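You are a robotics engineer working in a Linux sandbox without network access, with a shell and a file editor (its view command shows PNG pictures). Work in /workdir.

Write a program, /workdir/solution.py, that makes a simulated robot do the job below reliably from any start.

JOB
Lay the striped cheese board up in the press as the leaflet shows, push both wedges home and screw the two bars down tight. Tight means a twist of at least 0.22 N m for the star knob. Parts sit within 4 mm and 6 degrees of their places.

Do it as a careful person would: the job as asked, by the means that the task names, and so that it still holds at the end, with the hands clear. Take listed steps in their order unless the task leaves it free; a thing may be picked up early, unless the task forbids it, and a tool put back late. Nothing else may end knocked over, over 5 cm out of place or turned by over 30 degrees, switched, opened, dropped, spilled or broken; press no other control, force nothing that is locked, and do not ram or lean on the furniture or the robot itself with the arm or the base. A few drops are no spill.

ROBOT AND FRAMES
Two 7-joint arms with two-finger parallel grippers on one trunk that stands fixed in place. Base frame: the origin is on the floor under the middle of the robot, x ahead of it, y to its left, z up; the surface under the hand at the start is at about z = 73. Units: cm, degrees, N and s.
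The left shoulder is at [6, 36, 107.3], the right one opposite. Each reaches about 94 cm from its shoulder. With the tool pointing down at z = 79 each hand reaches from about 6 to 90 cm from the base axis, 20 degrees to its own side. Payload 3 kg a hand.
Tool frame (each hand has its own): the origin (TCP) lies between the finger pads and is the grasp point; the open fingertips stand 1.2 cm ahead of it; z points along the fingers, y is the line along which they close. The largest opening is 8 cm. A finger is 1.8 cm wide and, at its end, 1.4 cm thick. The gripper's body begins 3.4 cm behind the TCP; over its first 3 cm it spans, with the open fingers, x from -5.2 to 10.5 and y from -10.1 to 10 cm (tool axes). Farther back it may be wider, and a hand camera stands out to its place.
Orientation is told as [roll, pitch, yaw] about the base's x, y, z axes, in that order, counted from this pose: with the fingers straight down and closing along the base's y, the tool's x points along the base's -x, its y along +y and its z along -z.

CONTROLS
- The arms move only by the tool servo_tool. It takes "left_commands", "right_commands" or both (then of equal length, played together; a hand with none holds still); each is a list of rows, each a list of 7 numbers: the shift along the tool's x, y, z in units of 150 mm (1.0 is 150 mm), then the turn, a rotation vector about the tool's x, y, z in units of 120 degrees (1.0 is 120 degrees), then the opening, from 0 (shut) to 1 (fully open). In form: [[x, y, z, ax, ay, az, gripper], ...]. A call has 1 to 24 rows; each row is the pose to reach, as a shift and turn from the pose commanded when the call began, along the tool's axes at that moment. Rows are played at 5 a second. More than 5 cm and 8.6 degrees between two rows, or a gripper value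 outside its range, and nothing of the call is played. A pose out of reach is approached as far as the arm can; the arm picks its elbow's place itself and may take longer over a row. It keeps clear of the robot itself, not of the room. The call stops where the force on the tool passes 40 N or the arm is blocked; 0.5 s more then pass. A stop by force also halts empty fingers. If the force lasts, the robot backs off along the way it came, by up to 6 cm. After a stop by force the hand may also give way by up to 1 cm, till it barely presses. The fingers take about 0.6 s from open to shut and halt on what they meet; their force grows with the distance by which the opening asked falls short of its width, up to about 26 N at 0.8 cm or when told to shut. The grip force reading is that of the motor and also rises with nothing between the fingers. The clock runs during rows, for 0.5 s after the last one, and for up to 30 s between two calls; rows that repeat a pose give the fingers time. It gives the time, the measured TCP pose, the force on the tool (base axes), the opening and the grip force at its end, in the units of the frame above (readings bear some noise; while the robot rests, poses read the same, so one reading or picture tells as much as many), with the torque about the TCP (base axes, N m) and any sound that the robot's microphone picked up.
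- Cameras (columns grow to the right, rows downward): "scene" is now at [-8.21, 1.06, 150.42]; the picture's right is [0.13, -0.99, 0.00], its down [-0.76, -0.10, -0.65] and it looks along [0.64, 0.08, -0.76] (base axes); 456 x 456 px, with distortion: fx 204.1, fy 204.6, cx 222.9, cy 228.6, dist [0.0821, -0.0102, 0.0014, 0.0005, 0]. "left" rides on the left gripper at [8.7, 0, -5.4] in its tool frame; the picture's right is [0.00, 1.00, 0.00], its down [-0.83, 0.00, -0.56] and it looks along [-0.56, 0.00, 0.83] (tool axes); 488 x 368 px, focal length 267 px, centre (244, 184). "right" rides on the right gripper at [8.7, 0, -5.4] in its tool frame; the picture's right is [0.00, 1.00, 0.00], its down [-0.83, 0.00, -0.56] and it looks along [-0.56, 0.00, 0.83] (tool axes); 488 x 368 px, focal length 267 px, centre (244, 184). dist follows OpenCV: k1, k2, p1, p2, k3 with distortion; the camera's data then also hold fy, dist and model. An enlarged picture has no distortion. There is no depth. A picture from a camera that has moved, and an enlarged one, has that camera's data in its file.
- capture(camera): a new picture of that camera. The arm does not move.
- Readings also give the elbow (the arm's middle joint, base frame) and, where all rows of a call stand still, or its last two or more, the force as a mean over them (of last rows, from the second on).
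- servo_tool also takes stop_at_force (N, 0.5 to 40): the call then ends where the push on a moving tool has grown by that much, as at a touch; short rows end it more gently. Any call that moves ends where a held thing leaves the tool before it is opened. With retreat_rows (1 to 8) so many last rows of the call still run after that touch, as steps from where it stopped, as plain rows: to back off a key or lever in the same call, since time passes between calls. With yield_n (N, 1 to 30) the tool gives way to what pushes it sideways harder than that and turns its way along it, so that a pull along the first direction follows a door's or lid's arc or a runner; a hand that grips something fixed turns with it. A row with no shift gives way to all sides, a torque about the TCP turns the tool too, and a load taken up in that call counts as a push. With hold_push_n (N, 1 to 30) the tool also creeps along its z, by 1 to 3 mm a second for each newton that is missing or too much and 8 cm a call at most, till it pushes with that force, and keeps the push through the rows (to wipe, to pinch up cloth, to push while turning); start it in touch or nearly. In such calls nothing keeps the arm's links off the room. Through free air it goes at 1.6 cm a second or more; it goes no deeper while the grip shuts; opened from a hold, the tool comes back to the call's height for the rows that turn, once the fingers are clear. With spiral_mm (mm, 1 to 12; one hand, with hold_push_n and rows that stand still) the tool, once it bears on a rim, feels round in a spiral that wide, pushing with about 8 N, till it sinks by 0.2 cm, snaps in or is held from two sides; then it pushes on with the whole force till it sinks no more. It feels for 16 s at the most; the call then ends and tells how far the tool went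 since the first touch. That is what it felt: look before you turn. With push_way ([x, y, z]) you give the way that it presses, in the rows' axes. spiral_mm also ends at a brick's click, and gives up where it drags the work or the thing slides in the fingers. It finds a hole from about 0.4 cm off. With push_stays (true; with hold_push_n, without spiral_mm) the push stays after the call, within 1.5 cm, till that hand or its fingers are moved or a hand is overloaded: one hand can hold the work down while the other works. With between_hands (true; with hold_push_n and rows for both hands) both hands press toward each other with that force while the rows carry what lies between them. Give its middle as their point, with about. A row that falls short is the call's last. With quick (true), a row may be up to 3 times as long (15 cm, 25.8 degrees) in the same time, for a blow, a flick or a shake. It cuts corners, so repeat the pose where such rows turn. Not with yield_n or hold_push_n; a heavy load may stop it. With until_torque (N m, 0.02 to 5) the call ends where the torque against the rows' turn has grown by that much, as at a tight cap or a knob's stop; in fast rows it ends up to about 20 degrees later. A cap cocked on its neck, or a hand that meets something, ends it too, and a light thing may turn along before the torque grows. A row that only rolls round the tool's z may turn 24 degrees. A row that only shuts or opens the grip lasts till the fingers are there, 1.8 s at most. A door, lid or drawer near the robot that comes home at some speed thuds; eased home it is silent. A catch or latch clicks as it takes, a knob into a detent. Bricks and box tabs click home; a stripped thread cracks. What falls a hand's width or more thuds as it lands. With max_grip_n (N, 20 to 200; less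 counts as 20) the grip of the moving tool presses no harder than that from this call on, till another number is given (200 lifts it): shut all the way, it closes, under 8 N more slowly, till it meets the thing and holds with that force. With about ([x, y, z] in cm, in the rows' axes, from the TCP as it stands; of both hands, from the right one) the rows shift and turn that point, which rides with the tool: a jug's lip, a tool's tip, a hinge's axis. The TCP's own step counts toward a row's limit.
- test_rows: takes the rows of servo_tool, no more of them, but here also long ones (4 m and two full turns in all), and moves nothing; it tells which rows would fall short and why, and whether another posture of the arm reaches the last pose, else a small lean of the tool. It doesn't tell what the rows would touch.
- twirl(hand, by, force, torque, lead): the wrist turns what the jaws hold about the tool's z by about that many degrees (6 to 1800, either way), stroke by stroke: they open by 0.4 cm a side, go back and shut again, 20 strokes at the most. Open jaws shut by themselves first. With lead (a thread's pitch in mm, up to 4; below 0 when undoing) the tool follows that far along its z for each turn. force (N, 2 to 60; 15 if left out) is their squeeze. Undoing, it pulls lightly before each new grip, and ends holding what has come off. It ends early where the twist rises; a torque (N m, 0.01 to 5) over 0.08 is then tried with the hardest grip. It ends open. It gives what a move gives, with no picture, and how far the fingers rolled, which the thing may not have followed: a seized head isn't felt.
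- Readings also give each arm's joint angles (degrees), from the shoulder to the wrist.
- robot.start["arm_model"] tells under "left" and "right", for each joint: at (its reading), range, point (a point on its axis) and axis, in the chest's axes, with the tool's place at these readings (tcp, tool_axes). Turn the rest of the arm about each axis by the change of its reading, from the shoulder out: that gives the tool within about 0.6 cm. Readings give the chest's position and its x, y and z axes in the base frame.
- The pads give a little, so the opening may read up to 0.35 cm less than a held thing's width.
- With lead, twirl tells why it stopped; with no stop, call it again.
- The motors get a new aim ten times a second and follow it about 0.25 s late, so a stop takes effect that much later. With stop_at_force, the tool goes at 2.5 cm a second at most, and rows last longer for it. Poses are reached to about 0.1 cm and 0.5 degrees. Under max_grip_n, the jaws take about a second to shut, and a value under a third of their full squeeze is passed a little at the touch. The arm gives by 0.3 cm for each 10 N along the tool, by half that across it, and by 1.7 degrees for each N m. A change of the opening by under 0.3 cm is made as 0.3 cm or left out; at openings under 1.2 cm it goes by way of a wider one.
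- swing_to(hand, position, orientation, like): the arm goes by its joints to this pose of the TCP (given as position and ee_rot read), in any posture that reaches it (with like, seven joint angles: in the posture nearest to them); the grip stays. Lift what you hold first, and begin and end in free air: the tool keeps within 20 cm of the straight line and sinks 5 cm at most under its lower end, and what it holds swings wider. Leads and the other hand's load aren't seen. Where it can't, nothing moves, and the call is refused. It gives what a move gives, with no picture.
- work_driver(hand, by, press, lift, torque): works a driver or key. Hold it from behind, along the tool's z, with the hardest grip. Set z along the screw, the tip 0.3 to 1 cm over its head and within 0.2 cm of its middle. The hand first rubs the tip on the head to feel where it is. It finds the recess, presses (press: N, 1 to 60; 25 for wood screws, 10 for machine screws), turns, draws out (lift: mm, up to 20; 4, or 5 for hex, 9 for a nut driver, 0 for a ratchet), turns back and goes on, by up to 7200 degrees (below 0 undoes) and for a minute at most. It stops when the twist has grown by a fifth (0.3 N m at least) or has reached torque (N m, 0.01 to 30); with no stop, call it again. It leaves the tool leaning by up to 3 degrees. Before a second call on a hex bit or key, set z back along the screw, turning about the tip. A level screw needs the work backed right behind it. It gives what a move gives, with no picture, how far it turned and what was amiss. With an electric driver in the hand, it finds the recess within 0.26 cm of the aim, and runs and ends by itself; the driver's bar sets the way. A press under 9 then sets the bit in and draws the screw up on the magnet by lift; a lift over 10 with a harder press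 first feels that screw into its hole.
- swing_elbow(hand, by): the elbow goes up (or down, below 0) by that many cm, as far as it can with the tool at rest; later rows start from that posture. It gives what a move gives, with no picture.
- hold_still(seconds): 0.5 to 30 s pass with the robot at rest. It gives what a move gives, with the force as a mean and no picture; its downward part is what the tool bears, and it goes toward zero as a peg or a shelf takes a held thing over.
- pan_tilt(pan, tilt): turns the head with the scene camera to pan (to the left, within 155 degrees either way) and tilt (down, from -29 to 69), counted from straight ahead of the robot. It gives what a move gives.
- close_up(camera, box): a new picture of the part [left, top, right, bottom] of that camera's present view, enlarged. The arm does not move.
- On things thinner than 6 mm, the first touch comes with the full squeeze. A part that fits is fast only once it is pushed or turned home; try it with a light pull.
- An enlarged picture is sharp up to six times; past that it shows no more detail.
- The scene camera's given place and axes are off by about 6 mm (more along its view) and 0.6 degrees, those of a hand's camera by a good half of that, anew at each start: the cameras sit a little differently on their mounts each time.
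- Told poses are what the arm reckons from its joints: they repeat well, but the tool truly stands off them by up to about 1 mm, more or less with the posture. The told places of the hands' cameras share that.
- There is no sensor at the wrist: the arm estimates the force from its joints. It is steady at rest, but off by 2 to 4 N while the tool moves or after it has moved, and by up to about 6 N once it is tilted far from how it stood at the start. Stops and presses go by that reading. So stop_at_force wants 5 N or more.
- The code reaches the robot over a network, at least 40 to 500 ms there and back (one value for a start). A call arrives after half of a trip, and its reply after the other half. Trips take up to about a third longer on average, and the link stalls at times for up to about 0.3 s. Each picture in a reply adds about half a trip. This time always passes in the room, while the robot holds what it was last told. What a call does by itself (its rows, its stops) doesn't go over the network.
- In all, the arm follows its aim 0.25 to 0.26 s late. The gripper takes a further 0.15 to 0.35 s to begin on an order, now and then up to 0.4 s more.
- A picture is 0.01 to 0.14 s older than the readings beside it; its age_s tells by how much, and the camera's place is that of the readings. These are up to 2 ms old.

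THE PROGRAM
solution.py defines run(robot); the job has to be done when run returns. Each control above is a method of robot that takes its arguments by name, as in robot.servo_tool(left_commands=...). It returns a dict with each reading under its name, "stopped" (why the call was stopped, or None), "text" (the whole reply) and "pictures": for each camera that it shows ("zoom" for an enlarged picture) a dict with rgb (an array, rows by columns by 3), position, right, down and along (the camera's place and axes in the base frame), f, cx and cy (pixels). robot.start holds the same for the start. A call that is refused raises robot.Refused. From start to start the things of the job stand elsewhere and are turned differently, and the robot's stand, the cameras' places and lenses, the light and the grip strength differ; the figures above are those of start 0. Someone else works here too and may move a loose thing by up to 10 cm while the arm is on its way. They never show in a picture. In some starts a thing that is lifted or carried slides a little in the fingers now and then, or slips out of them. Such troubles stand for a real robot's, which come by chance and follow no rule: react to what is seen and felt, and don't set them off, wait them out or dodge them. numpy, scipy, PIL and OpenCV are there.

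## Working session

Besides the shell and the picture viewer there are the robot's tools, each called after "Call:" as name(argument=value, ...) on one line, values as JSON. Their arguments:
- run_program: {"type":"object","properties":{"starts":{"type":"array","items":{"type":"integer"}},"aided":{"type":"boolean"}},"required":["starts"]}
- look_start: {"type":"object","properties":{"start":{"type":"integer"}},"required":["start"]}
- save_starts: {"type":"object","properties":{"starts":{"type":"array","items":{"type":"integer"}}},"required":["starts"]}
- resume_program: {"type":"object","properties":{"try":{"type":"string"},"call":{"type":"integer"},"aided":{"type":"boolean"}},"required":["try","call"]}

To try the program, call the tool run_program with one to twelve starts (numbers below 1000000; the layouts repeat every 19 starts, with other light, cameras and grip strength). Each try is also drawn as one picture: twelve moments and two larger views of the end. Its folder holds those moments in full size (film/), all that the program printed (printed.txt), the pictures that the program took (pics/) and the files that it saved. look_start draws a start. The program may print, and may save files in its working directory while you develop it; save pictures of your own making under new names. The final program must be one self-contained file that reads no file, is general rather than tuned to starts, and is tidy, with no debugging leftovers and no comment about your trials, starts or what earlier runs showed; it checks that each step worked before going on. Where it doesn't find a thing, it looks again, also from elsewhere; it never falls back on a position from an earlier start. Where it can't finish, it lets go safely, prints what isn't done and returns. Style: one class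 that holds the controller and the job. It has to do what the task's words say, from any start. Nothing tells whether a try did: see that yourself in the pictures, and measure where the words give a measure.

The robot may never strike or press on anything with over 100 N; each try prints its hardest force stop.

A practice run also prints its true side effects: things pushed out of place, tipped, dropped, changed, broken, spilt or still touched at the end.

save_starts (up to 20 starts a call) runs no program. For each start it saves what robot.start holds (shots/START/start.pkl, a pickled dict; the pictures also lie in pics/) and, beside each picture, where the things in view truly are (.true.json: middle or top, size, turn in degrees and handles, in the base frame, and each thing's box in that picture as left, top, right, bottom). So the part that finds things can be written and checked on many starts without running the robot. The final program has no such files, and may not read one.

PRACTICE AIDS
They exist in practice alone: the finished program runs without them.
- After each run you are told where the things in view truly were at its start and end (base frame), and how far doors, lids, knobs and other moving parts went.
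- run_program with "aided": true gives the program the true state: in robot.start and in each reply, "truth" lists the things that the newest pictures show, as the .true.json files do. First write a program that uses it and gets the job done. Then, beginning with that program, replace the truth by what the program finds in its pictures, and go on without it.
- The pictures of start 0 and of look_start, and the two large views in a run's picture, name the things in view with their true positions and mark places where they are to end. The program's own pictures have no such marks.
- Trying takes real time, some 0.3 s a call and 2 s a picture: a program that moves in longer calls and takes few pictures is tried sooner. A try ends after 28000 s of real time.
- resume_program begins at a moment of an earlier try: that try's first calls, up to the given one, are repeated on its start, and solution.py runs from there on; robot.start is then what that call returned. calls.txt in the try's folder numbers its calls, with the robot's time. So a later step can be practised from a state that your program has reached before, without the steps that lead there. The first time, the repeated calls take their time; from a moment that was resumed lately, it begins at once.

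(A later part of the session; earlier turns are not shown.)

```bash
cd /workdir && cat src/30_motion.py src/40_see.py src/45_press.py
```

```text
class CheeseBoardJob:
    """Controls both arms and does the job."""

    def __init__(self, robot):
        self.robot = robot
        self.reading = robot.start
        self.opening = {hand: min(robot.start[hand + "_gripper_width"], WIDEST) for hand in SIDE}
        chest = pose(robot.start["chest position"], np.transpose(robot.start["chest axes"]))
        self.shoulder = {hand: carry(chest, (6, 36 * side, 0)) for hand, side in SIDE.items()}
        self.whole_picture = {hand: robot.capture(camera=hand)["pictures"][hand] for hand in SIDE}
        self.mount_error = {}
        self.balance = {}
        self.press = self.ground = self.ground_tree = self.far_edge = self.clutter = None
        self.loose, self.seated = [], []
        self.held = self.stray = self.lost = None
        self.chance = np.random.default_rng(0)

    # ---------------------------------------------------------------- moving

    def tool(self, hand):
        axes = Rotation.from_euler("xyz", self.reading[hand + "_ee_rot"], degrees=True)
        return pose(self.reading[hand + "_position"], axes.as_matrix() @ FINGERS_DOWN)

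    def width(self, hand):
        return self.reading[hand + "_gripper_width"]

    def force(self, hand):
        return np.array(self.reading[hand + "_force"])

    @staticmethod
    def hand_pose(place, yaw, lean=(0, 0, 0)):
        """Fingers down, turned by yaw, then leant by a level rotation vector."""
        return pose(place, turn(lean) @ turn(UP * yaw) @ FINGERS_DOWN)

    def heading(self, hand, tool):
        """A pose's yaw, unwound as the last joint has to take it, its lean and that joint."""
        lean = swing(-UP, tool[:3, 2])
        yaw = bearing(-turn(-lean) @ tool[:3, 0])
        outward = bearing(tool[:3, 3] - 20.7 * tool[:3, 2] - self.shoulder[hand])
        joint = wrap(SIDE[hand] * (yaw - outward) + 45) - 45
        return outward + SIDE[hand] * joint, lean, joint

    def stretch(self, hand, tool):
        """How far the wrist has to be from the shoulder for a pose."""
        flange = tool[:3, 3] - 20.7 * tool[:3, 2] - self.shoulder[hand]
        along = flange @ tool[:3, 2]
        return np.hypot(along, np.linalg.norm(flange - along * tool[:3, 2]) - 8.8)

    def line(self, hand, start, goal, step=4.0):
        """Poses from start to goal, a row apart."""
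        (yaw_a, lean_a, _), (yaw_b, lean_b, _) = (self.heading(hand, p) for p in (start, goal))
        shift = goal[:3, 3] - start[:3, 3]
        angle = abs(yaw_b - yaw_a) + np.linalg.norm(lean_b - lean_a)
        count = int(max(np.linalg.norm(shift) / step, angle / min(8.4, 6 + step / 2, 6 * step))) + 1
        return [self.hand_pose(start[:3, 3] + shift * k, yaw_a + (yaw_b - yaw_a) * k,
                               lean_a + (lean_b - lean_a) * k)
                for k in np.arange(1, count + 1) / count]

    def play(self, hand, poses, **options):
        """Runs through the poses; False if the robot stopped or fell short on the way."""
        while poses:
            poses = self.line(hand, self.tool(hand), poses[0], 4.8) + poses[1:]
            now, poses = poses[:24], poses[24:]
            steps = [inverse(self.tool(hand)) @ goal for goal in now]
            rows = [np.r_[s[:3, 3] / 15, turn_of(s) / 120, self.opening[hand] / WIDEST].tolist()
                    for s in steps]
            self.reading = self.robot.servo_tool(**{hand + "_commands": rows}, **options)
            if self.reading["stopped"] or not close(self.tool(hand), now[-1], 1.0, 3):
                return False
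        return True

    def move(self, hand, goal, step=4.0, **options):
        return self.play(hand, self.line(hand, self.tool(hand), goal, step), **options)

    def settle(self, hand, goal):
        """Goes to a pose in free air and takes out what error is left."""
        for _ in range(3):
            if not close(self.tool(hand), goal, 0.04, 0.18):
                self.move(hand, goal, 1.5)
        if not close(self.tool(hand), goal, 0.3, 1.5):
            raise InterruptedError(f"the {hand} arm falls short")

    def jaws(self, hand, opening, **options):
        self.opening[hand] = float(np.clip(opening, 0, WIDEST))
        self.play(hand, [self.tool(hand)] * 3, **options)

    def rest(self, hand, goal):
        """Goes to a pose in free air and waits for the picture to stand still."""
        return self.play(hand, self.line(hand, self.tool(hand), goal) + [goal])

    def within_reach(self, hand, tool, spare=2.0):
        """The pose, drawn toward the shoulder as far as it has to be."""
        inward = unit((self.shoulder[hand] - tool[:3, 3]) * (1, 1, 0))
        return pose(inward * max(self.stretch(hand, tool) - WRIST_REACH + spare, 0)) @ tool

    # ---------------------------------------------------------------- seeing

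    def picture(self, hand, around=None):
        """A view from a hand's camera, enlarged about the given points if there are any."""
        if around is None:
            return self.view_of(self.robot.capture(camera=hand)["pictures"][hand], hand)
        whole = self.whole_picture[hand]
        size = np.array(whole["rgb"].shape[1::-1])
        lens = Record(focal=whole["f"], centre=np.array([whole["cx"], whole["cy"]]))
        pixels = np.clip(project(lens, around, self.tool(hand) @ CAMERA_MOUNT), 0, size)
        half = size / 2 * np.clip((np.ptp(pixels, axis=0) / size).max(), 0.45, 1)
        middle = np.clip((pixels.min(0) + pixels.max(0)) / 2, half, size - half)
        box = np.r_[middle - half, middle + half].round().astype(int).tolist()
        return self.view_of(self.robot.close_up(camera=hand, box=box)["pictures"]["zoom"], hand)

    def view_of(self, picture, hand=None):
        """A picture in Lab colours with its camera and a mask of what the fingers leave free."""
        told = pose(picture["position"],
                    np.transpose([picture["right"], picture["down"], picture["along"]]))
        error = self.mount_error.get(hand, pose())
        rgb = np.asarray(picture["rgb"], np.float32) / 255
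        balanced = np.clip(rgb * np.float32(self.balance.get(hand, 1)), 0, 1)
        view = Record(picture=picture, told=told, camera=told @ error, focal=picture["f"],
                      centre=np.array([picture["cx"], picture["cy"]]) - 0.5,
                      lab=cv2.GaussianBlur(cv2.cvtColor(balanced, cv2.COLOR_RGB2Lab), (0, 0), 0.7),
                      free=np.zeros(rgb.shape[:2], np.uint8), grain=None)
        view.free[3:-3, 3:-3] = 1
        for side in (-1, 1) if hand else ():
            pad = self.width(hand) / 2
            finger = np.vstack([corners((-1.1, pad - 0.1, -1), (1.05, pad + 1.5, 1.3)),
                                corners((-1.3, pad, -4), (1.3, pad + 2.9, -3))]) * (1, side, 1)
            pixels = project(view, finger, CAMERA_MOUNT @ error)
            cv2.fillConvexPoly(view.free, cv2.convexHull(pixels.astype(np.int32)), 0)
        return view

    @staticmethod
    def in_sight(view, points, blockers=()):
        eye = view.camera[:3, 3]
        seen = sample(view.free, project(view, points)) > 0
        seen &= (points - eye) @ view.camera[:3, 2] > 2
        for planes in blockers:
            seen &= ~hidden_by(planes, eye, points)
        return seen

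    def visible_edges(self, view, shape, at, blockers=()):
        """The shape's outline and sharp edges that the view should show."""
        eye = carry(inverse(at), view.camera[:3, 3])
        points, _, one, other = shape.edges.transpose(1, 0, 2)
        facing = [np.sum(normals * (eye - points), 1) > 0 for normals in (one, other)]
        shown = (facing[0] != facing[1]) | (facing[0] & (np.sum(one * other, 1) < 0.6))
        for planes in shape.solids:
            shown &= ~hidden_by(planes, eye, points)
        return shape.edges[shown & self.in_sight(view, carry(at, points), blockers)]

    @staticmethod
    def match_edges(view, edges, at, reach):
        """Looks up to reach pixels across each edge sample for a step in colour."""
        start, middle, end = (project(view, carry(at, edges[:, 0] + k * edges[:, 1]))
                              for k in (-1, 0, 1))
        across = unit(end - start)[:, ::-1] * (1, -1)
        offsets = np.arange(-round(2 * reach) - 3, round(2 * reach) + 4) / 2
        grid = (middle[:, None, None] + across[:, None, None] * offsets[:, None, None]
                + (end - start)[:, None, None] * np.linspace(-0.35, 0.35, 4)[:, None])
        profile = sample(view.lab, grid).sum(2) / 4
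        steps = np.linalg.norm(profile[:, 2:] - profile[:, :-2], axis=2)
        before, peak, after, offsets = steps[:, :-2], steps[:, 1:-1], steps[:, 2:], offsets[2:-2]
        strength = (peak >= after) * (peak > before) * peak ** 2 / (peak ** 2 + 2.0 ** 2)
        best = np.arange(len(edges)), np.argmax(strength * np.exp(-1.2 * (offsets / reach) ** 2), 1)
        bend = np.minimum(before[best] - 2 * peak[best] + after[best], -1e-6)
        offset = offsets[best[1]] + np.clip(0.25 * (before[best] - after[best]) / bend, -0.3, 0.3)
        return Record(across=across, offset=offset, strength=strength[best])

    @staticmethod
    def edge_slopes(view, points, across, frame):
        """Pixels by which points move across their edges per cm and degree of a frame's motion."""
        local = carry(inverse(view.camera), points)
        slope = np.column_stack([across, -np.sum(across * local[:, :2], 1) / local[:, 2]])
        slope = (slope * view.focal / local[:, 2:]) @ view.camera[:3, :3].T @ frame[:3, :3]
        return np.hstack([slope, np.radians(np.cross(carry(inverse(frame), points), slope))])

    def fit(self, views, shape, at, reach=0.6, stiffness=FREE, blockers=(), rounds=7):
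        """Draws a shape onto the edges in the views from up to reach cm away.

        The stiffness holds it back, along and about the base axes, at the pose it came with.
        """
        travel, stiffness, sights = np.zeros(6), np.array(stiffness, float), []
        for count in range(rounds):
            if count % 3 == 0:
                sights = [(view, self.visible_edges(view, shape, at, blockers)) for view in views]
            normal, pull = np.diag(stiffness + DAMPING), -stiffness * travel
            for view, edges in sights:
                if len(edges) < 4:
                    continue
                scale = pixels_per_cm(view, at)
                least = max(2, 0.11 * scale)
                pixels = least * max(reach * scale / least, 1) ** max(1 - count / (rounds - 1.5), 0)
                found = self.match_edges(view, edges, at, pixels)
                weight = found.strength / (1 + (2.5 * found.offset / pixels) ** 2)
                slopes = self.edge_slopes(view, carry(at, edges[:, 0]), found.across,
                                          pose(at[:3, 3]))
                normal += slopes.T @ (slopes * weight[:, None])
                pull += slopes.T @ (weight * found.offset)
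            step = np.linalg.solve(normal, pull)
            travel += step
            at = pose(at[:3, 3] + step[:3], turn(step[3:]) @ at[:3, :3])
        return at

    def support(self, views, shape, at, blockers=()):
        """The share, 0 to 1, of the shape's visible edges that the views do show."""
        shares = [np.zeros(4)]
        for view in views:
            edges = self.visible_edges(view, shape, at, blockers)
            if len(edges):
                slack = max(1.3, 0.11 * pixels_per_cm(view, at))
                found = self.match_edges(view, edges, at, 2 * slack)
                shares.append(found.strength * np.exp(-(found.offset / slack) ** 2))
        return np.concatenate(shares).mean()

    @staticmethod
    def grain(view, blur):
        """Edges of a view, strong and weak alike, as the cosine and sine of twice their angle."""
        if view.grain is None:
            right, down = (cv2.Sobel(view.lab, -1, *way, scale=0.125) for way in ((1, 0), (0, 1)))
            doubled = np.dstack([np.sum(right ** 2 - down ** 2, 2), np.sum(2 * right * down, 2)])
            strongest = cv2.dilate(np.linalg.norm(doubled, axis=2), np.ones((5, 5)))
            view.grain = np.int8(127 * doubled * (view.free / (strongest + 2.0 ** 2))[..., None])
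        return cv2.GaussianBlur(view.grain * np.float32(np.hypot(blur, 0.8) / 0.8 / 127), (0, 0), blur)

    def hunt(self, views, shape, guesses, span, step, keep, blockers=(), frame=None):
        """Shifts each guessed pose over a grid; gives the few poses that meet most edges."""
        shifts = np.array(list(itertools.product(
            *(np.arange(-round(s / step), round(s / step) + 1) * step for s in span))))
        if frame is not None:
            shifts = shifts @ frame[:3, :3].T
        grains = [self.grain(view, max(0.7 * step * pixels_per_cm(view, guesses[0]), 0.8))
                  for view in views]
        found = []
        for guess in guesses:
            total, count = np.zeros(len(shifts)), 20
            for view, grain in zip(views, grains):
                edges = self.visible_edges(view, shape, guess, blockers)[::2]
                if len(edges) == 0:
                    continue
                points = carry(guess, edges[:, 0])
                u, v = unit(project(view, carry(guess, edges[:, 0] + edges[:, 1]))
                            - project(view, points)).T
                local = (np.float32(carry(inverse(view.camera), points))[:, None]
                         + np.float32(shifts @ view.camera[:3, :3]))
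                pixels = local[..., :2] * (view.focal / local[..., 2:]) + np.float32(view.centre)
                total += np.einsum("esk,ke->s", sample(grain, pixels),
                                   np.float32([v * v - u * u, -2 * u * v]))
                count += len(edges)
            found.append((total.max() / count, pose(shifts[total.argmax()]) @ guess))
        return [at for _, at in sorted(found, key=lambda pair: -pair[0])[:keep]]

    # ---------------------------------------------------------------- the press and the cameras

    @staticmethod
    def level_grid(low, high, cell, height):
        x, y = np.meshgrid(np.arange(low[0], high[0], cell), np.arange(low[1], high[1], cell),
                           indexing="ij")
        return np.dstack([x, y, np.full_like(x, height, float)])

    def spot_press(self):
        """Finds the press roughly, as a white square in a wooden frame, with the head camera."""
        for pan in (None, 0, 25, -25):
            if pan is not None:
                self.reading = self.robot.pan_tilt(pan=pan, tilt=46)
            whole = self.view_of(self.robot.capture(camera="scene")["pictures"]["scene"])
            area = corners((40, -42, BENCH), (100, 42, BENCH)) @ turn(UP * (pan or 0)).T
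            pixels = np.clip(project(whole, area), 0, whole.free.shape[::-1])
            box = np.r_[pixels.min(0), pixels.max(0)].astype(int).tolist()
            view = self.view_of(self.robot.close_up(camera="scene", box=box)["pictures"]["zoom"])
            grid = self.level_grid((20, -70), (110, 70), 1.0, BENCH + 4)
            lab = sample(view.lab, project(view, grid))
            white = lab[..., 0] - 2 * lab[..., 2]
            frame = [np.roll(cv2.blur(white, size), shift, axis)
                     for axis, size in ((0, (19, 1)), (1, (1, 19))) for shift in (-12, 12)]
            score = cv2.blur(white, (17, 17)) - np.max(frame, 0)
            middle = grid[np.unravel_index(score.argmax(), score.shape)]
            guesses = [pose(middle, turn(UP * yaw)) for yaw in range(0, 360, 4)]
            found = [self.fit([view], PRESS, at, 0.8, SLIDING)
                     for at in self.hunt([view], PRESS, guesses, (3, 3, 0), 0.5, 6)]
            best = max(found, key=lambda at: self.support([view], PRESS, at))
            if score.max() > 10 and self.support([view], PRESS, best) > 0.35:
                return best
        raise RuntimeError("the press is nowhere to be seen")

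    def circle_press(self, hand):
        """Pictures of the press from all round."""
        views = []
        for yaw, pitch, distance in ((180, 22, 31), (135, 0, 32), (90, -15, 29), (90, 12, 27),
                                     (45, 0, 30), (0, 12, 30), (0, -20, 31), (-40, 0, 32)):
            tool = self.hand_pose((0, 0, 0), -yaw * SIDE[hand]) @ spin((0, pitch, 0))
            tool[:3, 3] = self.press[:3, 3] - tool[:3, :3] @ (
                CAMERA_MOUNT[:3, 3] + distance * np.array([-0.42, 0, 0.91]))
            self.rest(hand, self.within_reach(hand, tool))
            views.append(self.picture(hand))
        return views

    def calibrate(self, hand, ring, others):
        """Learns from the press how this hand's camera sits on its mount and shows white."""
        self.solve_mount(hand, ring, others)
        paper = carry(self.press, self.level_grid((-8, -8), (8, 8), 1.0, 0).reshape(-1, 3))
        colours = np.vstack([sample(np.float32(view.picture["rgb"]), project(view, paper))[
            self.in_sight(view, paper)] for view in ring])
        white = np.median(colours[colours.max(1) <= np.median(colours.max(1))], 0)
        self.balance[hand] = white.mean() / white

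    def solve_mount(self, hand, ring, others):
        """Fits the camera's error and the press: first to each view's own find, then to edges."""
        turned = [self.press @ spin(UP * yaw) for yaw in (0, 90, 180, 270)]
        guess = self.hunt(ring, PRESS, turned, (3.5, 3.5, 1), 0.5, 1)[0]
        views = ring + [view for view in others
                        if self.in_sight(view, carry(guess, PRESS.points)).mean() > 0.4]
        finds = []
        for view in views:
            near = [guess @ spin(UP * yaw) for yaw in (-3, -1.5, 0, 1.5, 3)]
            at = self.hunt([view], PRESS, near, (1.6, 1.6, 0.6), 0.2, 1)[0]
            finds.append(self.fit([view], PRESS, at, 0.3))
        press, error = guess, pose()
        for reach in (0, 0, 0, 0, 0, 0, 0, 4, 3, 3, 2.5, 2, 2, 2, 2, 2):
            normal = np.diag(np.r_[MOUNT_STIFFNESS, DAMPING + LEVEL])
            pull = np.r_[-np.r_[error[:3, 3], turn_of(error)] * MOUNT_STIFFNESS, FREE]
            for view, find in zip(views, finds):
                edges = self.visible_edges(view, PRESS, press)
                found = self.match_edges(view, edges, press, reach or 2)
                points = carry(press, edges[:, 0])
                if not reach:
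                    seen = project(view, carry(find, edges[:, 0]), view.told)
                    found.offset = np.sum((seen - project(view, points)) * found.across, 1)
                    found.strength = 1
                weight = found.strength / (1 + (found.offset / (reach / 3 or 2)) ** 2)
                slopes = np.hstack([-self.edge_slopes(view, points, found.across, view.camera),
                                    self.edge_slopes(view, points, found.across, press)])
                normal += slopes.T @ (slopes * weight[:, None])
                pull += slopes.T @ (weight * found.offset)
            step = np.linalg.solve(normal, pull)
            error = error @ pose(step[:3], turn(step[3:6]))
            press = press @ pose(step[6:9], turn(UP * step[11]))
            for view in ring + others:
                view.camera = view.told @ error
            if reach == 2.5:
                press = max((press, press @ spin(UP * 180)),
                            key=lambda at: self.support(views, PRESS, at))
        quality = self.support(views, PRESS, press)
        self.log("calibrated", hand, len(views), press[:3, 3], turn_of(press)[2], error[:3, 3], turn_of(error), quality)  # DEV
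        if quality < 0.4:
            raise RuntimeError(f"the {hand} camera does not make out the press")
        self.press, self.mount_error[hand] = press, error
```

```bash
cd /workdir && cat src/48_relief.py src/50_survey.py src/55_stock.py
```

```text
    # ---------------------------------------------------------------- the relief of the bench

    def overfly(self, hand, shift=0):
        """Overlapping pictures of this hand's half of the bench, taken along a zigzag."""
        views = []
        for row, (ahead, pitch) in enumerate(((12, 0), (-4, 6), (-22, 14))):
            for stop, aside in enumerate(range(4, 50, 7)[::-1 if row % 2 else 1]):
                place = self.press[:2, 3] + (ahead + 2.5 * (-1) ** stop - shift * row,
                                             (aside + shift) * SIDE[hand])
                tool = self.hand_pose((*place, OVERHEAD), 0, (0, pitch, 0))
                self.rest(hand, self.within_reach(hand, tool))
                views.append(self.picture(hand))
        return views

    @staticmethod
    def texture(view):
        """The fine detail of a view at half size, with the same contrast everywhere."""
        small = cv2.resize(view.lab, None, fx=0.5, fy=0.5, interpolation=cv2.INTER_AREA)
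        fine = small - cv2.GaussianBlur(small, (0, 0), 2.5)
        fine /= np.sqrt(cv2.blur(np.sum(fine ** 2, 2), (5, 5)) + 0.7 ** 2)[..., None]
        return fine * cv2.erode(view.free, np.ones((9, 9)))[::2, ::2, None]

    def sweep_heights(self, view, others):
        """For every other pixel, the height at which the other views agree with it, or NaN."""
        own, *textures = (self.texture(v) for v in [view] + others)
        marks = np.float32([(60, 10), (180, 10), (180, 90), (60, 90)])
        eye = view.camera[2, 3]
        levels = eye - 1 / np.linspace(1 / (eye - BENCH + 3), 1 / 8, 110)
        likeness = []
        for level in levels:
            points = on_level(view, 2 * marks + 0.5, level)
            warped = sum(cv2.warpPerspective(texture, cv2.getPerspectiveTransform(
                np.float32(project(other, points) - 0.5) / 2, marks), own.shape[1::-1])
                for other, texture in zip(others, textures))
            likeness.append(cv2.blur(cv2.transform(warped * own, np.ones((1, 3))), (7, 7)))
        best, peak = np.argmax(likeness, 0), np.max(likeness, 0)
        rival = np.max([layer * (np.abs(best - k) > 3) for k, layer in enumerate(likeness)], 0)
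        return np.where((peak > 1.1) & (rival < 0.7 * peak) & (best > 0), np.float32(levels)[best], np.nan)

    def relief(self, views):
        """Points on the edges of things, where several views agree, and on all surfaces seen."""
        edges, surfaces = [], []
        for view in views:
            near = sorted(views, key=lambda v: np.linalg.norm(v.camera[:3, 3] - view.camera[:3, 3]))
            view.heights = self.sweep_heights(view, near[1:4])
            slope = np.sqrt(sum(np.sum(cv2.Sobel(view.lab, -1, *way) ** 2, 2)
                                for way in ((1, 0), (0, 1))))
            sharp = (slope > 0.6 * cv2.dilate(slope, np.ones((19, 19))))[::2, ::2]
            rows, columns = np.nonzero(np.isfinite(view.heights))
            pixels = 2 * np.column_stack([columns, rows])
            points = on_level(view, pixels, view.heights[rows, columns, None])
            steep = rays(view, pixels)[:, 2] < -0.25
            edges.append(thinned(points[steep & sharp[rows, columns]], 0.4))
            surfaces.append(thinned(points[steep], 0.9))
        return agreed(edges, 0.4, 3), agreed(surfaces, 0.9, 2)

    # ---------------------------------------------------------------- finding the parts

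    def solids(self, parts=()):
        """The convex pieces of the press and of some parts, which may hide other things."""
        things = [(PRESS, self.press)] + [(part.shape, part.at) for part in parts]
        return [moved_planes(at, planes) for shape, at in things
                for planes in shape.solids[:4] + shape.solids[12:]]

    def blockers(self, views, points, parts):
        """Those solids that stand between any of the views and the points."""
        return [planes for planes in self.solids(parts)
                if any(hidden_by(planes, view.camera[:3, 3], points).any() for view in views)]

    def best_views(self, views, points, count):
        """The views that show the points best."""
        merits = [self.in_sight(view, points).mean()
                  / np.linalg.norm(view.camera[:3, 3] - points.mean(0)) for view in views]
        return [views[k] for k in np.argsort(merits)[::-1][:count] if merits[k] > 0]

    @staticmethod
    def outside(part, points):
        """How far points lie outside the box of a part."""
        return (np.abs(carry(inverse(part.at), points)) - part.shape.half).max(-1)

    def unexplained(self, points, parts, margin):
        """Which of the points belong neither to the press nor to one of the parts."""
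        local = carry(inverse(self.press), points)
        gaps = [(local @ planes[:, :3].T + planes[:, 3]).max(1) for planes in PRESS.solids]
        return np.min(gaps + [self.outside(part, points) for part in parts], 0) > margin

    def colour_likeness(self, views, kind, points, blockers=()):
        """How well, 0 to 1, each point has the colour of that kind of part; NaN if unseen."""
        total, count = 0, 0
        for view in views:
            lab = sample(view.lab, project(view, points))
            lightness = lab[:, :1] + 16
            tint = np.hstack([np.log(lightness), lab[:, 1:] / lightness]) - TINTS[kind]
            self.last_tint = np.median(tint, 0) + TINTS[kind]  # DEV
            spread = 0.15 if kind == "knob" else 0.08 + 0.18 * np.linalg.norm(TINTS[kind][1:])
            seen = self.in_sight(view, points, blockers)
            total += seen / (1 + np.sum((tint / (0.5, spread, spread)) ** 2, 1) ** 2)
            count += seen
        return total / np.where(count, count, np.nan)

    @staticmethod
    def upper_face(shape, at, rows, columns, share=0.6):
        """A grid of points on the middle of the face that looks up."""
        axis = np.abs(at[2, :3]).argmax()
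        grid = list(itertools.product(np.linspace(-share, share, rows),
                                      np.linspace(-0.5, 0.5, columns)))
        return carry(at, np.insert(grid, axis, np.sign(at[2, axis]), 1) * shape.half)

    def colour_fit(self, views, kind, at, blockers=()):
        """How well, 0 to 1, the face that looks up has the colour of that kind of part."""
        spots = self.upper_face(SHAPES[kind], at, 9, 3, 0.8 if kind in BEAMS else 0.5)
        likeness = self.colour_likeness(views, kind, spots + 0.05 * UP, blockers)
        return np.nansum(likeness) / (np.isfinite(likeness).sum() + 0.1)

    def plainness(self, views, shape, at):
        """Near 1 if the face that looks up is plain, near 0 if it is as busy as a drawing."""
        spots = self.upper_face(shape, at, 7, 6)
        faces = [sample(view.lab, project(view, spots)).reshape(7, 6, 3) for view in views]
        steps = [np.linalg.norm(np.diff(faces, axis=axis), axis=3).mean() for axis in (1, 2)]
        return 1 / (1 + (np.mean(steps) / 9) ** 6)

    def judged(self, views, kind, at, blockers=()):
        """A part's record, with a score from its edges, its ends and its colour."""
        shape = SHAPES[kind]
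        score = self.support(views, shape, at, blockers)
        if shape.ends:
            seen = [self.support(views, end, at, blockers) for end in shape.ends
                    if sum(len(self.visible_edges(v, end, at, blockers)) for v in views) > 6]
            score = 0.6 * score + 0.4 * min(seen, default=0.3)
        else:
            score *= self.plainness(views, shape, at)
        score *= 0.4 + 0.6 * self.colour_fit(views, kind, at, blockers)
        on_press = np.abs(carry(inverse(self.press), at[:3, 3])[:2]).max() < 14 + shape.half[0] / 2
        foot = carry(at, shape.points)[:, 2].min()
        if not BENCH - 0.6 < foot < self.press[2, 3] + (STUD_TOP + 1 if on_press else 0.5):
            score = 0
        return Record(kind=kind, shape=shape, at=at, score=score, misses=0)

    def polished(self, views, finds, blockers, keep, reach=0.5):
        """The best of some rough finds, drawn onto the edges; a new tilt has to be worth it."""
        fits = []
        for part in sorted(finds, key=lambda part: -part.score)[:keep]:
            for stiffness in (FREE,) if part.shape.ends else (FREE, LEVEL):
                at = self.fit(views, part.shape, part.at, reach, stiffness, blockers)
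                fits.append((self.judged(views, part.kind, at, blockers), stiffness is LEVEL))
        return max(fits, key=lambda fit: fit[0].score + 0.04 * fit[1], default=(None,))[0]

    def turned_right(self, views, part, blockers):
        """Decides between the ways in which a part would look almost the same."""
        if part.score < 0.7 * LEAST_SCORE:
            return part
        finds = [self.judged(views, part.kind, part.at @ twin, blockers)
                 for twin in part.shape.look_alikes]
        return self.polished(views, finds, blockers, len(finds), 0.4)

    @staticmethod
    def lines_in(view):
        """Straight edges of a view, in space, that are long enough to belong to a strip or bar."""
        for channel in (2.5 * view.lab[..., 0], 3 * view.lab[..., 1] + 2 * view.lab[..., 2] + 20):
            found = cv2.createLineSegmentDetector().detect(np.uint8(np.clip(channel, 0, 255)))[0]
            for ends in [] if found is None else found.reshape(-1, 2, 2):
                if np.linalg.norm(ends[1] - ends[0]) < 25:
                    continue
                pixels = np.linspace(*ends, 20)
                points = on_level(view, pixels, sample(view.heights, pixels / 2)[:, None])
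                points = points[np.isfinite(points[:, 2])]
                if len(points) >= 8:
                    a, b = (np.median(half, 0) for half in np.array_split(points, 2))
                    if 2.5 < np.linalg.norm(b - a) < 15 and abs(unit(b - a)[2]) < 0.4:
                        yield np.array([1.5 * a - 0.5 * b, 1.5 * b - 0.5 * a])

    def beam_along(self, ends, views, kinds, known):
        """The strip or bar that best explains a line in space as one of its upper edges."""
        along = unit(ends[1] - ends[0])
        across = unit(np.cross(UP, along))
        frame = pose(ends.mean(0), np.column_stack([along, across, np.cross(along, across)]))
        spine = carry(frame, [(x, 0, 0) for x in range(-12, 13, 4)])
        views = self.best_views(views, spine, 7)[::2]
        blockers = self.blockers(views, spine - 2 * UP, known)
        finds = []
        for side, kind in itertools.product((-1, 1), kinds if views else ()):
            shape = SHAPES[kind]
            guesses = [frame @ spin((roll, 0, 0)) @ pose(
                np.abs(turn((quarter, 0, 0)) @ shape.half) * (0, side, -1), turn((quarter, 0, 0)))
                for roll in (0, -25, 25) for quarter in ((0,) if shape is WIDE else (0, 90))]
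            if self.colour_fit(views, kind, guesses[0], blockers) > 0.2:
                slide = max(shape.half[0] - np.linalg.norm(ends[1] - ends[0]) / 2, 0) + 1.5
                finds += [self.judged(views, kind, at, blockers) for at in self.hunt(
                    views, shape, guesses, (slide, 0.25, 0.25), 0.25, 2, blockers, frame)]
        best = self.polished(views, [p for p in finds if p.score > 0.15], blockers, 3)
        return best and self.turned_right(views, best, blockers)

    def find_beams(self, views, kinds, known):
        """All strips and bars of those kinds that the views show, besides the known parts."""
        found, tried = [], np.zeros((0, 2, 3))
        lines = [ends for view in views[::2] for ends in self.lines_in(view)
                 if BENCH + 1 < ends[:, 2].mean() < self.press[2, 3] + 8]
        for ends in sorted(lines, key=lambda ends: -np.linalg.norm(ends[1] - ends[0])):
            sure = known + [part for part in found if part.score > 0.6]
            points = np.linspace(*ends, 5)[1:-1]
            if (not self.unexplained(points, sure, 0.5).any()
                    or np.sum(off_lines(points, tried).max(0) < 0.4) >= 2):
                continue
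            tried = np.vstack([tried, ends[None]])
            part = self.beam_along(ends, views, kinds, sure)
            if part and part.score > LEAST_SCORE:
                found.append(part)
        return self.without_doubles(found, known)

    @staticmethod
    def ways_to_lie(kind):
        """Orientations to try for a wedge or knob: on its foot, on another side, and leaning."""
        if kind == "wedge":
            leaning = [(roll, pitch) for roll in (0, 30, 60) for pitch in range(0, 180, 30)
                       if roll or pitch % 90]
            return [[turn(UP * yaw) @ turn((roll, 0, 0)) @ turn((0, pitch, 0))
                     for roll, pitch in tilts for yaw in range(0, 360, 15)]
                    for tilts in ([(0, 0)], [(90, 0), (-90, 0), (0, -90), (0, 98), (180, 0)], leaning)]
        return [[turn(UP * yaw) @ turn((roll, 0, 0)) @ turn(UP * lobe) for lobe in range(0, 60, 15)
                 for roll in rolls for yaw in (range(0, 360, 20) if roll % 180 else (0,))]
                for rolls in ((0,), (56, 90, 180), (28, 150))]

    def patches(self, views, kind, points):
        """Middles of the patches among some points that have the colour of a kind of part."""
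        points = thinned(points[np.argsort(-points[:, 2])], (1, 1, 1000))
        weights, middles = np.nan_to_num(self.colour_likeness(views, kind, points)) ** 2, []
        heaps = cKDTree(points).query_ball_point(points, 2.2)
        for heap in sorted(heaps, key=lambda heap: -weights[heap].sum()):
            if weights[heap].sum() < 1:
                break
            middle = np.average(points[heap], 0, weights[heap])
            if all(np.linalg.norm(middle - other) > 2.8 for other in middles):
                middles.append(middle)
        return middles[:40]

    def small_near(self, views, kind, middle, known, tiers):
        """The wedge or knob that fits best about a place, its likelier ways to lie tried first."""
        shape, best = SHAPES[kind], None
        blockers = self.blockers(views, middle + shape.points, known)
        for ways in self.ways_to_lie(kind)[:tiers]:
            finds = [self.judged(views, kind, at, blockers) for at in self.hunt(
                views, shape, [pose(middle, axes) for axes in ways], (2, 2, 0.8), 0.4, 5, blockers)]
            part = self.turned_right(views, self.polished(views, finds, blockers, 2), blockers)
            if not best or part.score > best.score + 0.04:
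                best = part
            if best.score > CLEAR_SCORE:
                break
        return best

    def find_small(self, views, kind, surfaces, known):
        """Wedges or knobs where the relief stands out, has their colour and is within reach."""
        def about(middle, tiers):
            near = self.best_views(views, middle + SHAPES[kind].points, 7)[::2]
            return self.small_near(near, kind, middle, known, tiers)

        reach = np.min([np.linalg.norm((surfaces - shoulder)[:, :2], axis=1)
                        for shoulder in self.shoulder.values()], 0)
        points = surfaces[(surfaces[:, 2] > BENCH + 1.7) & (surfaces[:, 2] < self.press[2, 3] + 9)
                          & (reach < 92) & self.unexplained(surfaces, known, 1.0)]
        middles = [top - UP * 0.6 * SHAPES[kind].half[2]
                   for top in (self.patches(views, kind, points) if len(points) else ())]
        standing = [about(middle, 1) for middle in middles]
        found = self.without_doubles([part for part in standing if part.score > 0.64], known)
        order = [k for k in np.argsort([-part.score for part in standing])
                 if self.unexplained(middles[k][None], found, 1.5)[0]]
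        for k in order[:10]:
            if sum(part.score > 0.64 for part in found) < self.missing()[kind]:
                found = self.without_doubles(found + [about(middles[k], 3)], known)
        return [part for part in found if part.score > LEAST_SCORE]

    def without_doubles(self, found, known):
        """The finds, best first, less those that claim the space of the press or a better one."""
        kept = []
        for part in sorted(found, key=lambda part: -part.score):
            core = list(itertools.product(np.linspace(-0.6, 0.6, 9), *[(-0.6, 0.6)] * 2))
            if self.unexplained(carry(part.at, core * part.shape.half), known + kept, 0).all():
                kept.append(part)
        return kept

    # ---------------------------------------------------------------- keeping track of the bench

    def get_to_know_bench(self):
        """Calibrates both cameras and finds the parts, the bare ground and what is in the way."""
        for hand in SIDE:
            self.rest(hand, self.parking(hand))
        self.press, views = self.spot_press(), []
        for hand in SIDE:
            ring, others = self.circle_press(hand), self.overfly(hand)
            self.calibrate(hand, ring, others)
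            views += [self.view_of(view.picture, hand) for view in others]
            del ring, others
            self.rest(hand, self.parking(hand))
        edges, surfaces = self.relief(views)
        doubts = self.take_stock(views, surfaces)
        self.map_ground(surfaces)
        self.map_clutter(edges, surfaces)
        self.settle_doubts(doubts)

    def known(self, but=None):
        return [part for part in self.loose + self.seated if part is not but]

    def missing(self):
        return COUNTS - Counter(part.kind for part in self.known())

    def forget(self, part):
        self.loose = [other for other in self.loose if other is not part]

    def take_stock(self, views, surfaces):
        """Adds sure finds of missing parts to the loose ones; gives the finds that are less sure."""
        def accept(finds):
            for part in finds:
                if part.score > SURE_SCORE and self.missing()[part.kind]:
                    self.loose.append(part)
                    self.log("found", part.kind, part.at[:3, 3], round(bearing(part.at[:3, 0])), round(angle_between(part.at[:3, 2], UP)), part.score)  # DEV
            return [part for part in finds if part.score <= SURE_SCORE]

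        kinds = [kind for kind in BEAMS if self.missing()[kind]]
        doubts = accept(self.find_beams(views, kinds, self.known())) if kinds else []
        for kind in ("knob", "wedge"):
            if self.missing()[kind]:
                doubts += accept(self.find_small(views, kind, surfaces, self.known()))
        return doubts

    def settle_doubts(self, doubts):
        """Looks closely at the likeliest of some finds, as long as such parts are missing."""
        doubts = [part for part in doubts if self.missing()[part.kind]]
        for part in self.without_doubles(doubts, self.known())[:6]:
            if (self.missing()[part.kind] and self.inspect(part) > 0.45
                    and self.without_doubles([part], self.known())):
                self.loose.append(part)
        self.clutter = self.clutter[self.unexplained(self.clutter, self.loose, 1.1)]

    def map_ground(self, surfaces):
        mat = self.press[2, 3] - PRESS_FOOT
        bare = (np.abs(surfaces[:, 2] - (BENCH + mat) / 2) < 1.4) & self.unexplained(
            surfaces, self.loose, 1.5)
        feet = []
        for part in self.loose:
            skin = carry(part.at, part.shape.skin)
            feet.append(skin[skin[:, 2] < min(skin[:, 2].min() + 0.4, mat + 0.5)])
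        self.ground = np.vstack([surfaces[bare]] + feet)
        self.ground_tree = cKDTree(self.ground[:, :2])
        self.far_edge = np.percentile(self.ground[:, 0], 99) - 2

    def map_clutter(self, edges, surfaces):
        """Keeps what else stands on the bench; behind tall things all unseen room counts too."""
        mat = self.press[2, 3] - PRESS_FOOT
        edges = edges[(edges[:, 2] > mat + 0.8) & self.unexplained(edges, self.loose, 1.1)]
        plain = surfaces[(surfaces[:, 2] > mat + 3) & self.unexplained(surfaces, self.loose, 3.5)]
        if len(edges):
            plain = plain[cKDTree(edges).query(plain)[0] > 2.5]
        points = np.vstack([edges, plain])
        points = points[cKDTree(points).query_ball_point(points, 1.6, return_length=True) > 5]
        tall = thinned(points[points[:, 2] > mat + 4.5], 1.5)
        behind = np.vstack([tall + (step, 0, 0) for step in np.arange(1.5, 16, 1.5)])
        points = np.vstack([points, behind[~self.ground_at(behind)[1]]])
        self.clutter = thinned(points[np.argsort(-points[:, 2])], (0.7, 0.7, 1000))

    def ground_at(self, points):
        """The height of the bare bench or mat under each point, and whether it was seen there."""
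        distances, nearest = self.ground_tree.query(points[:, :2], 7)
        return np.median(self.ground[nearest, 2], 1), distances[:, 2] < 2.5

    def search_again(self, kind, near):
        """Surveys the bench anew, from other places each time, till no such part is missing."""
        hands = sorted(SIDE, key=lambda hand: np.linalg.norm(self.shoulder[hand] - near))
        for hand in hands * 2:
            self.log("searching", kind, hand)  # DEV
            self.jaws(hand, WIDEST)
            self.travel(hand, self.parking(hand))
            self.straighten(hand)
            views = self.overfly(hand, self.chance.uniform(-3, 4))
            self.loose = [part for part in self.loose if self.still_there(views, part)]
            self.settle_doubts(self.take_stock(views, self.relief(views)[1]))
            if not self.missing()[kind]:
                return

    def still_there(self, views, part):
        """Whether a known part is where it was, as far as the views can tell."""
        points = carry(part.at, part.shape.points)
        views = self.best_views(views, points, 7)[::2]
        if not views or np.linalg.norm(views[0].camera[:2, 3] - part.at[:2, 3]) > 28:
            return True
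        found = self.polished(views, [part], self.blockers(views, points, self.known(part)), 1)
        return found.score > 0.45
```

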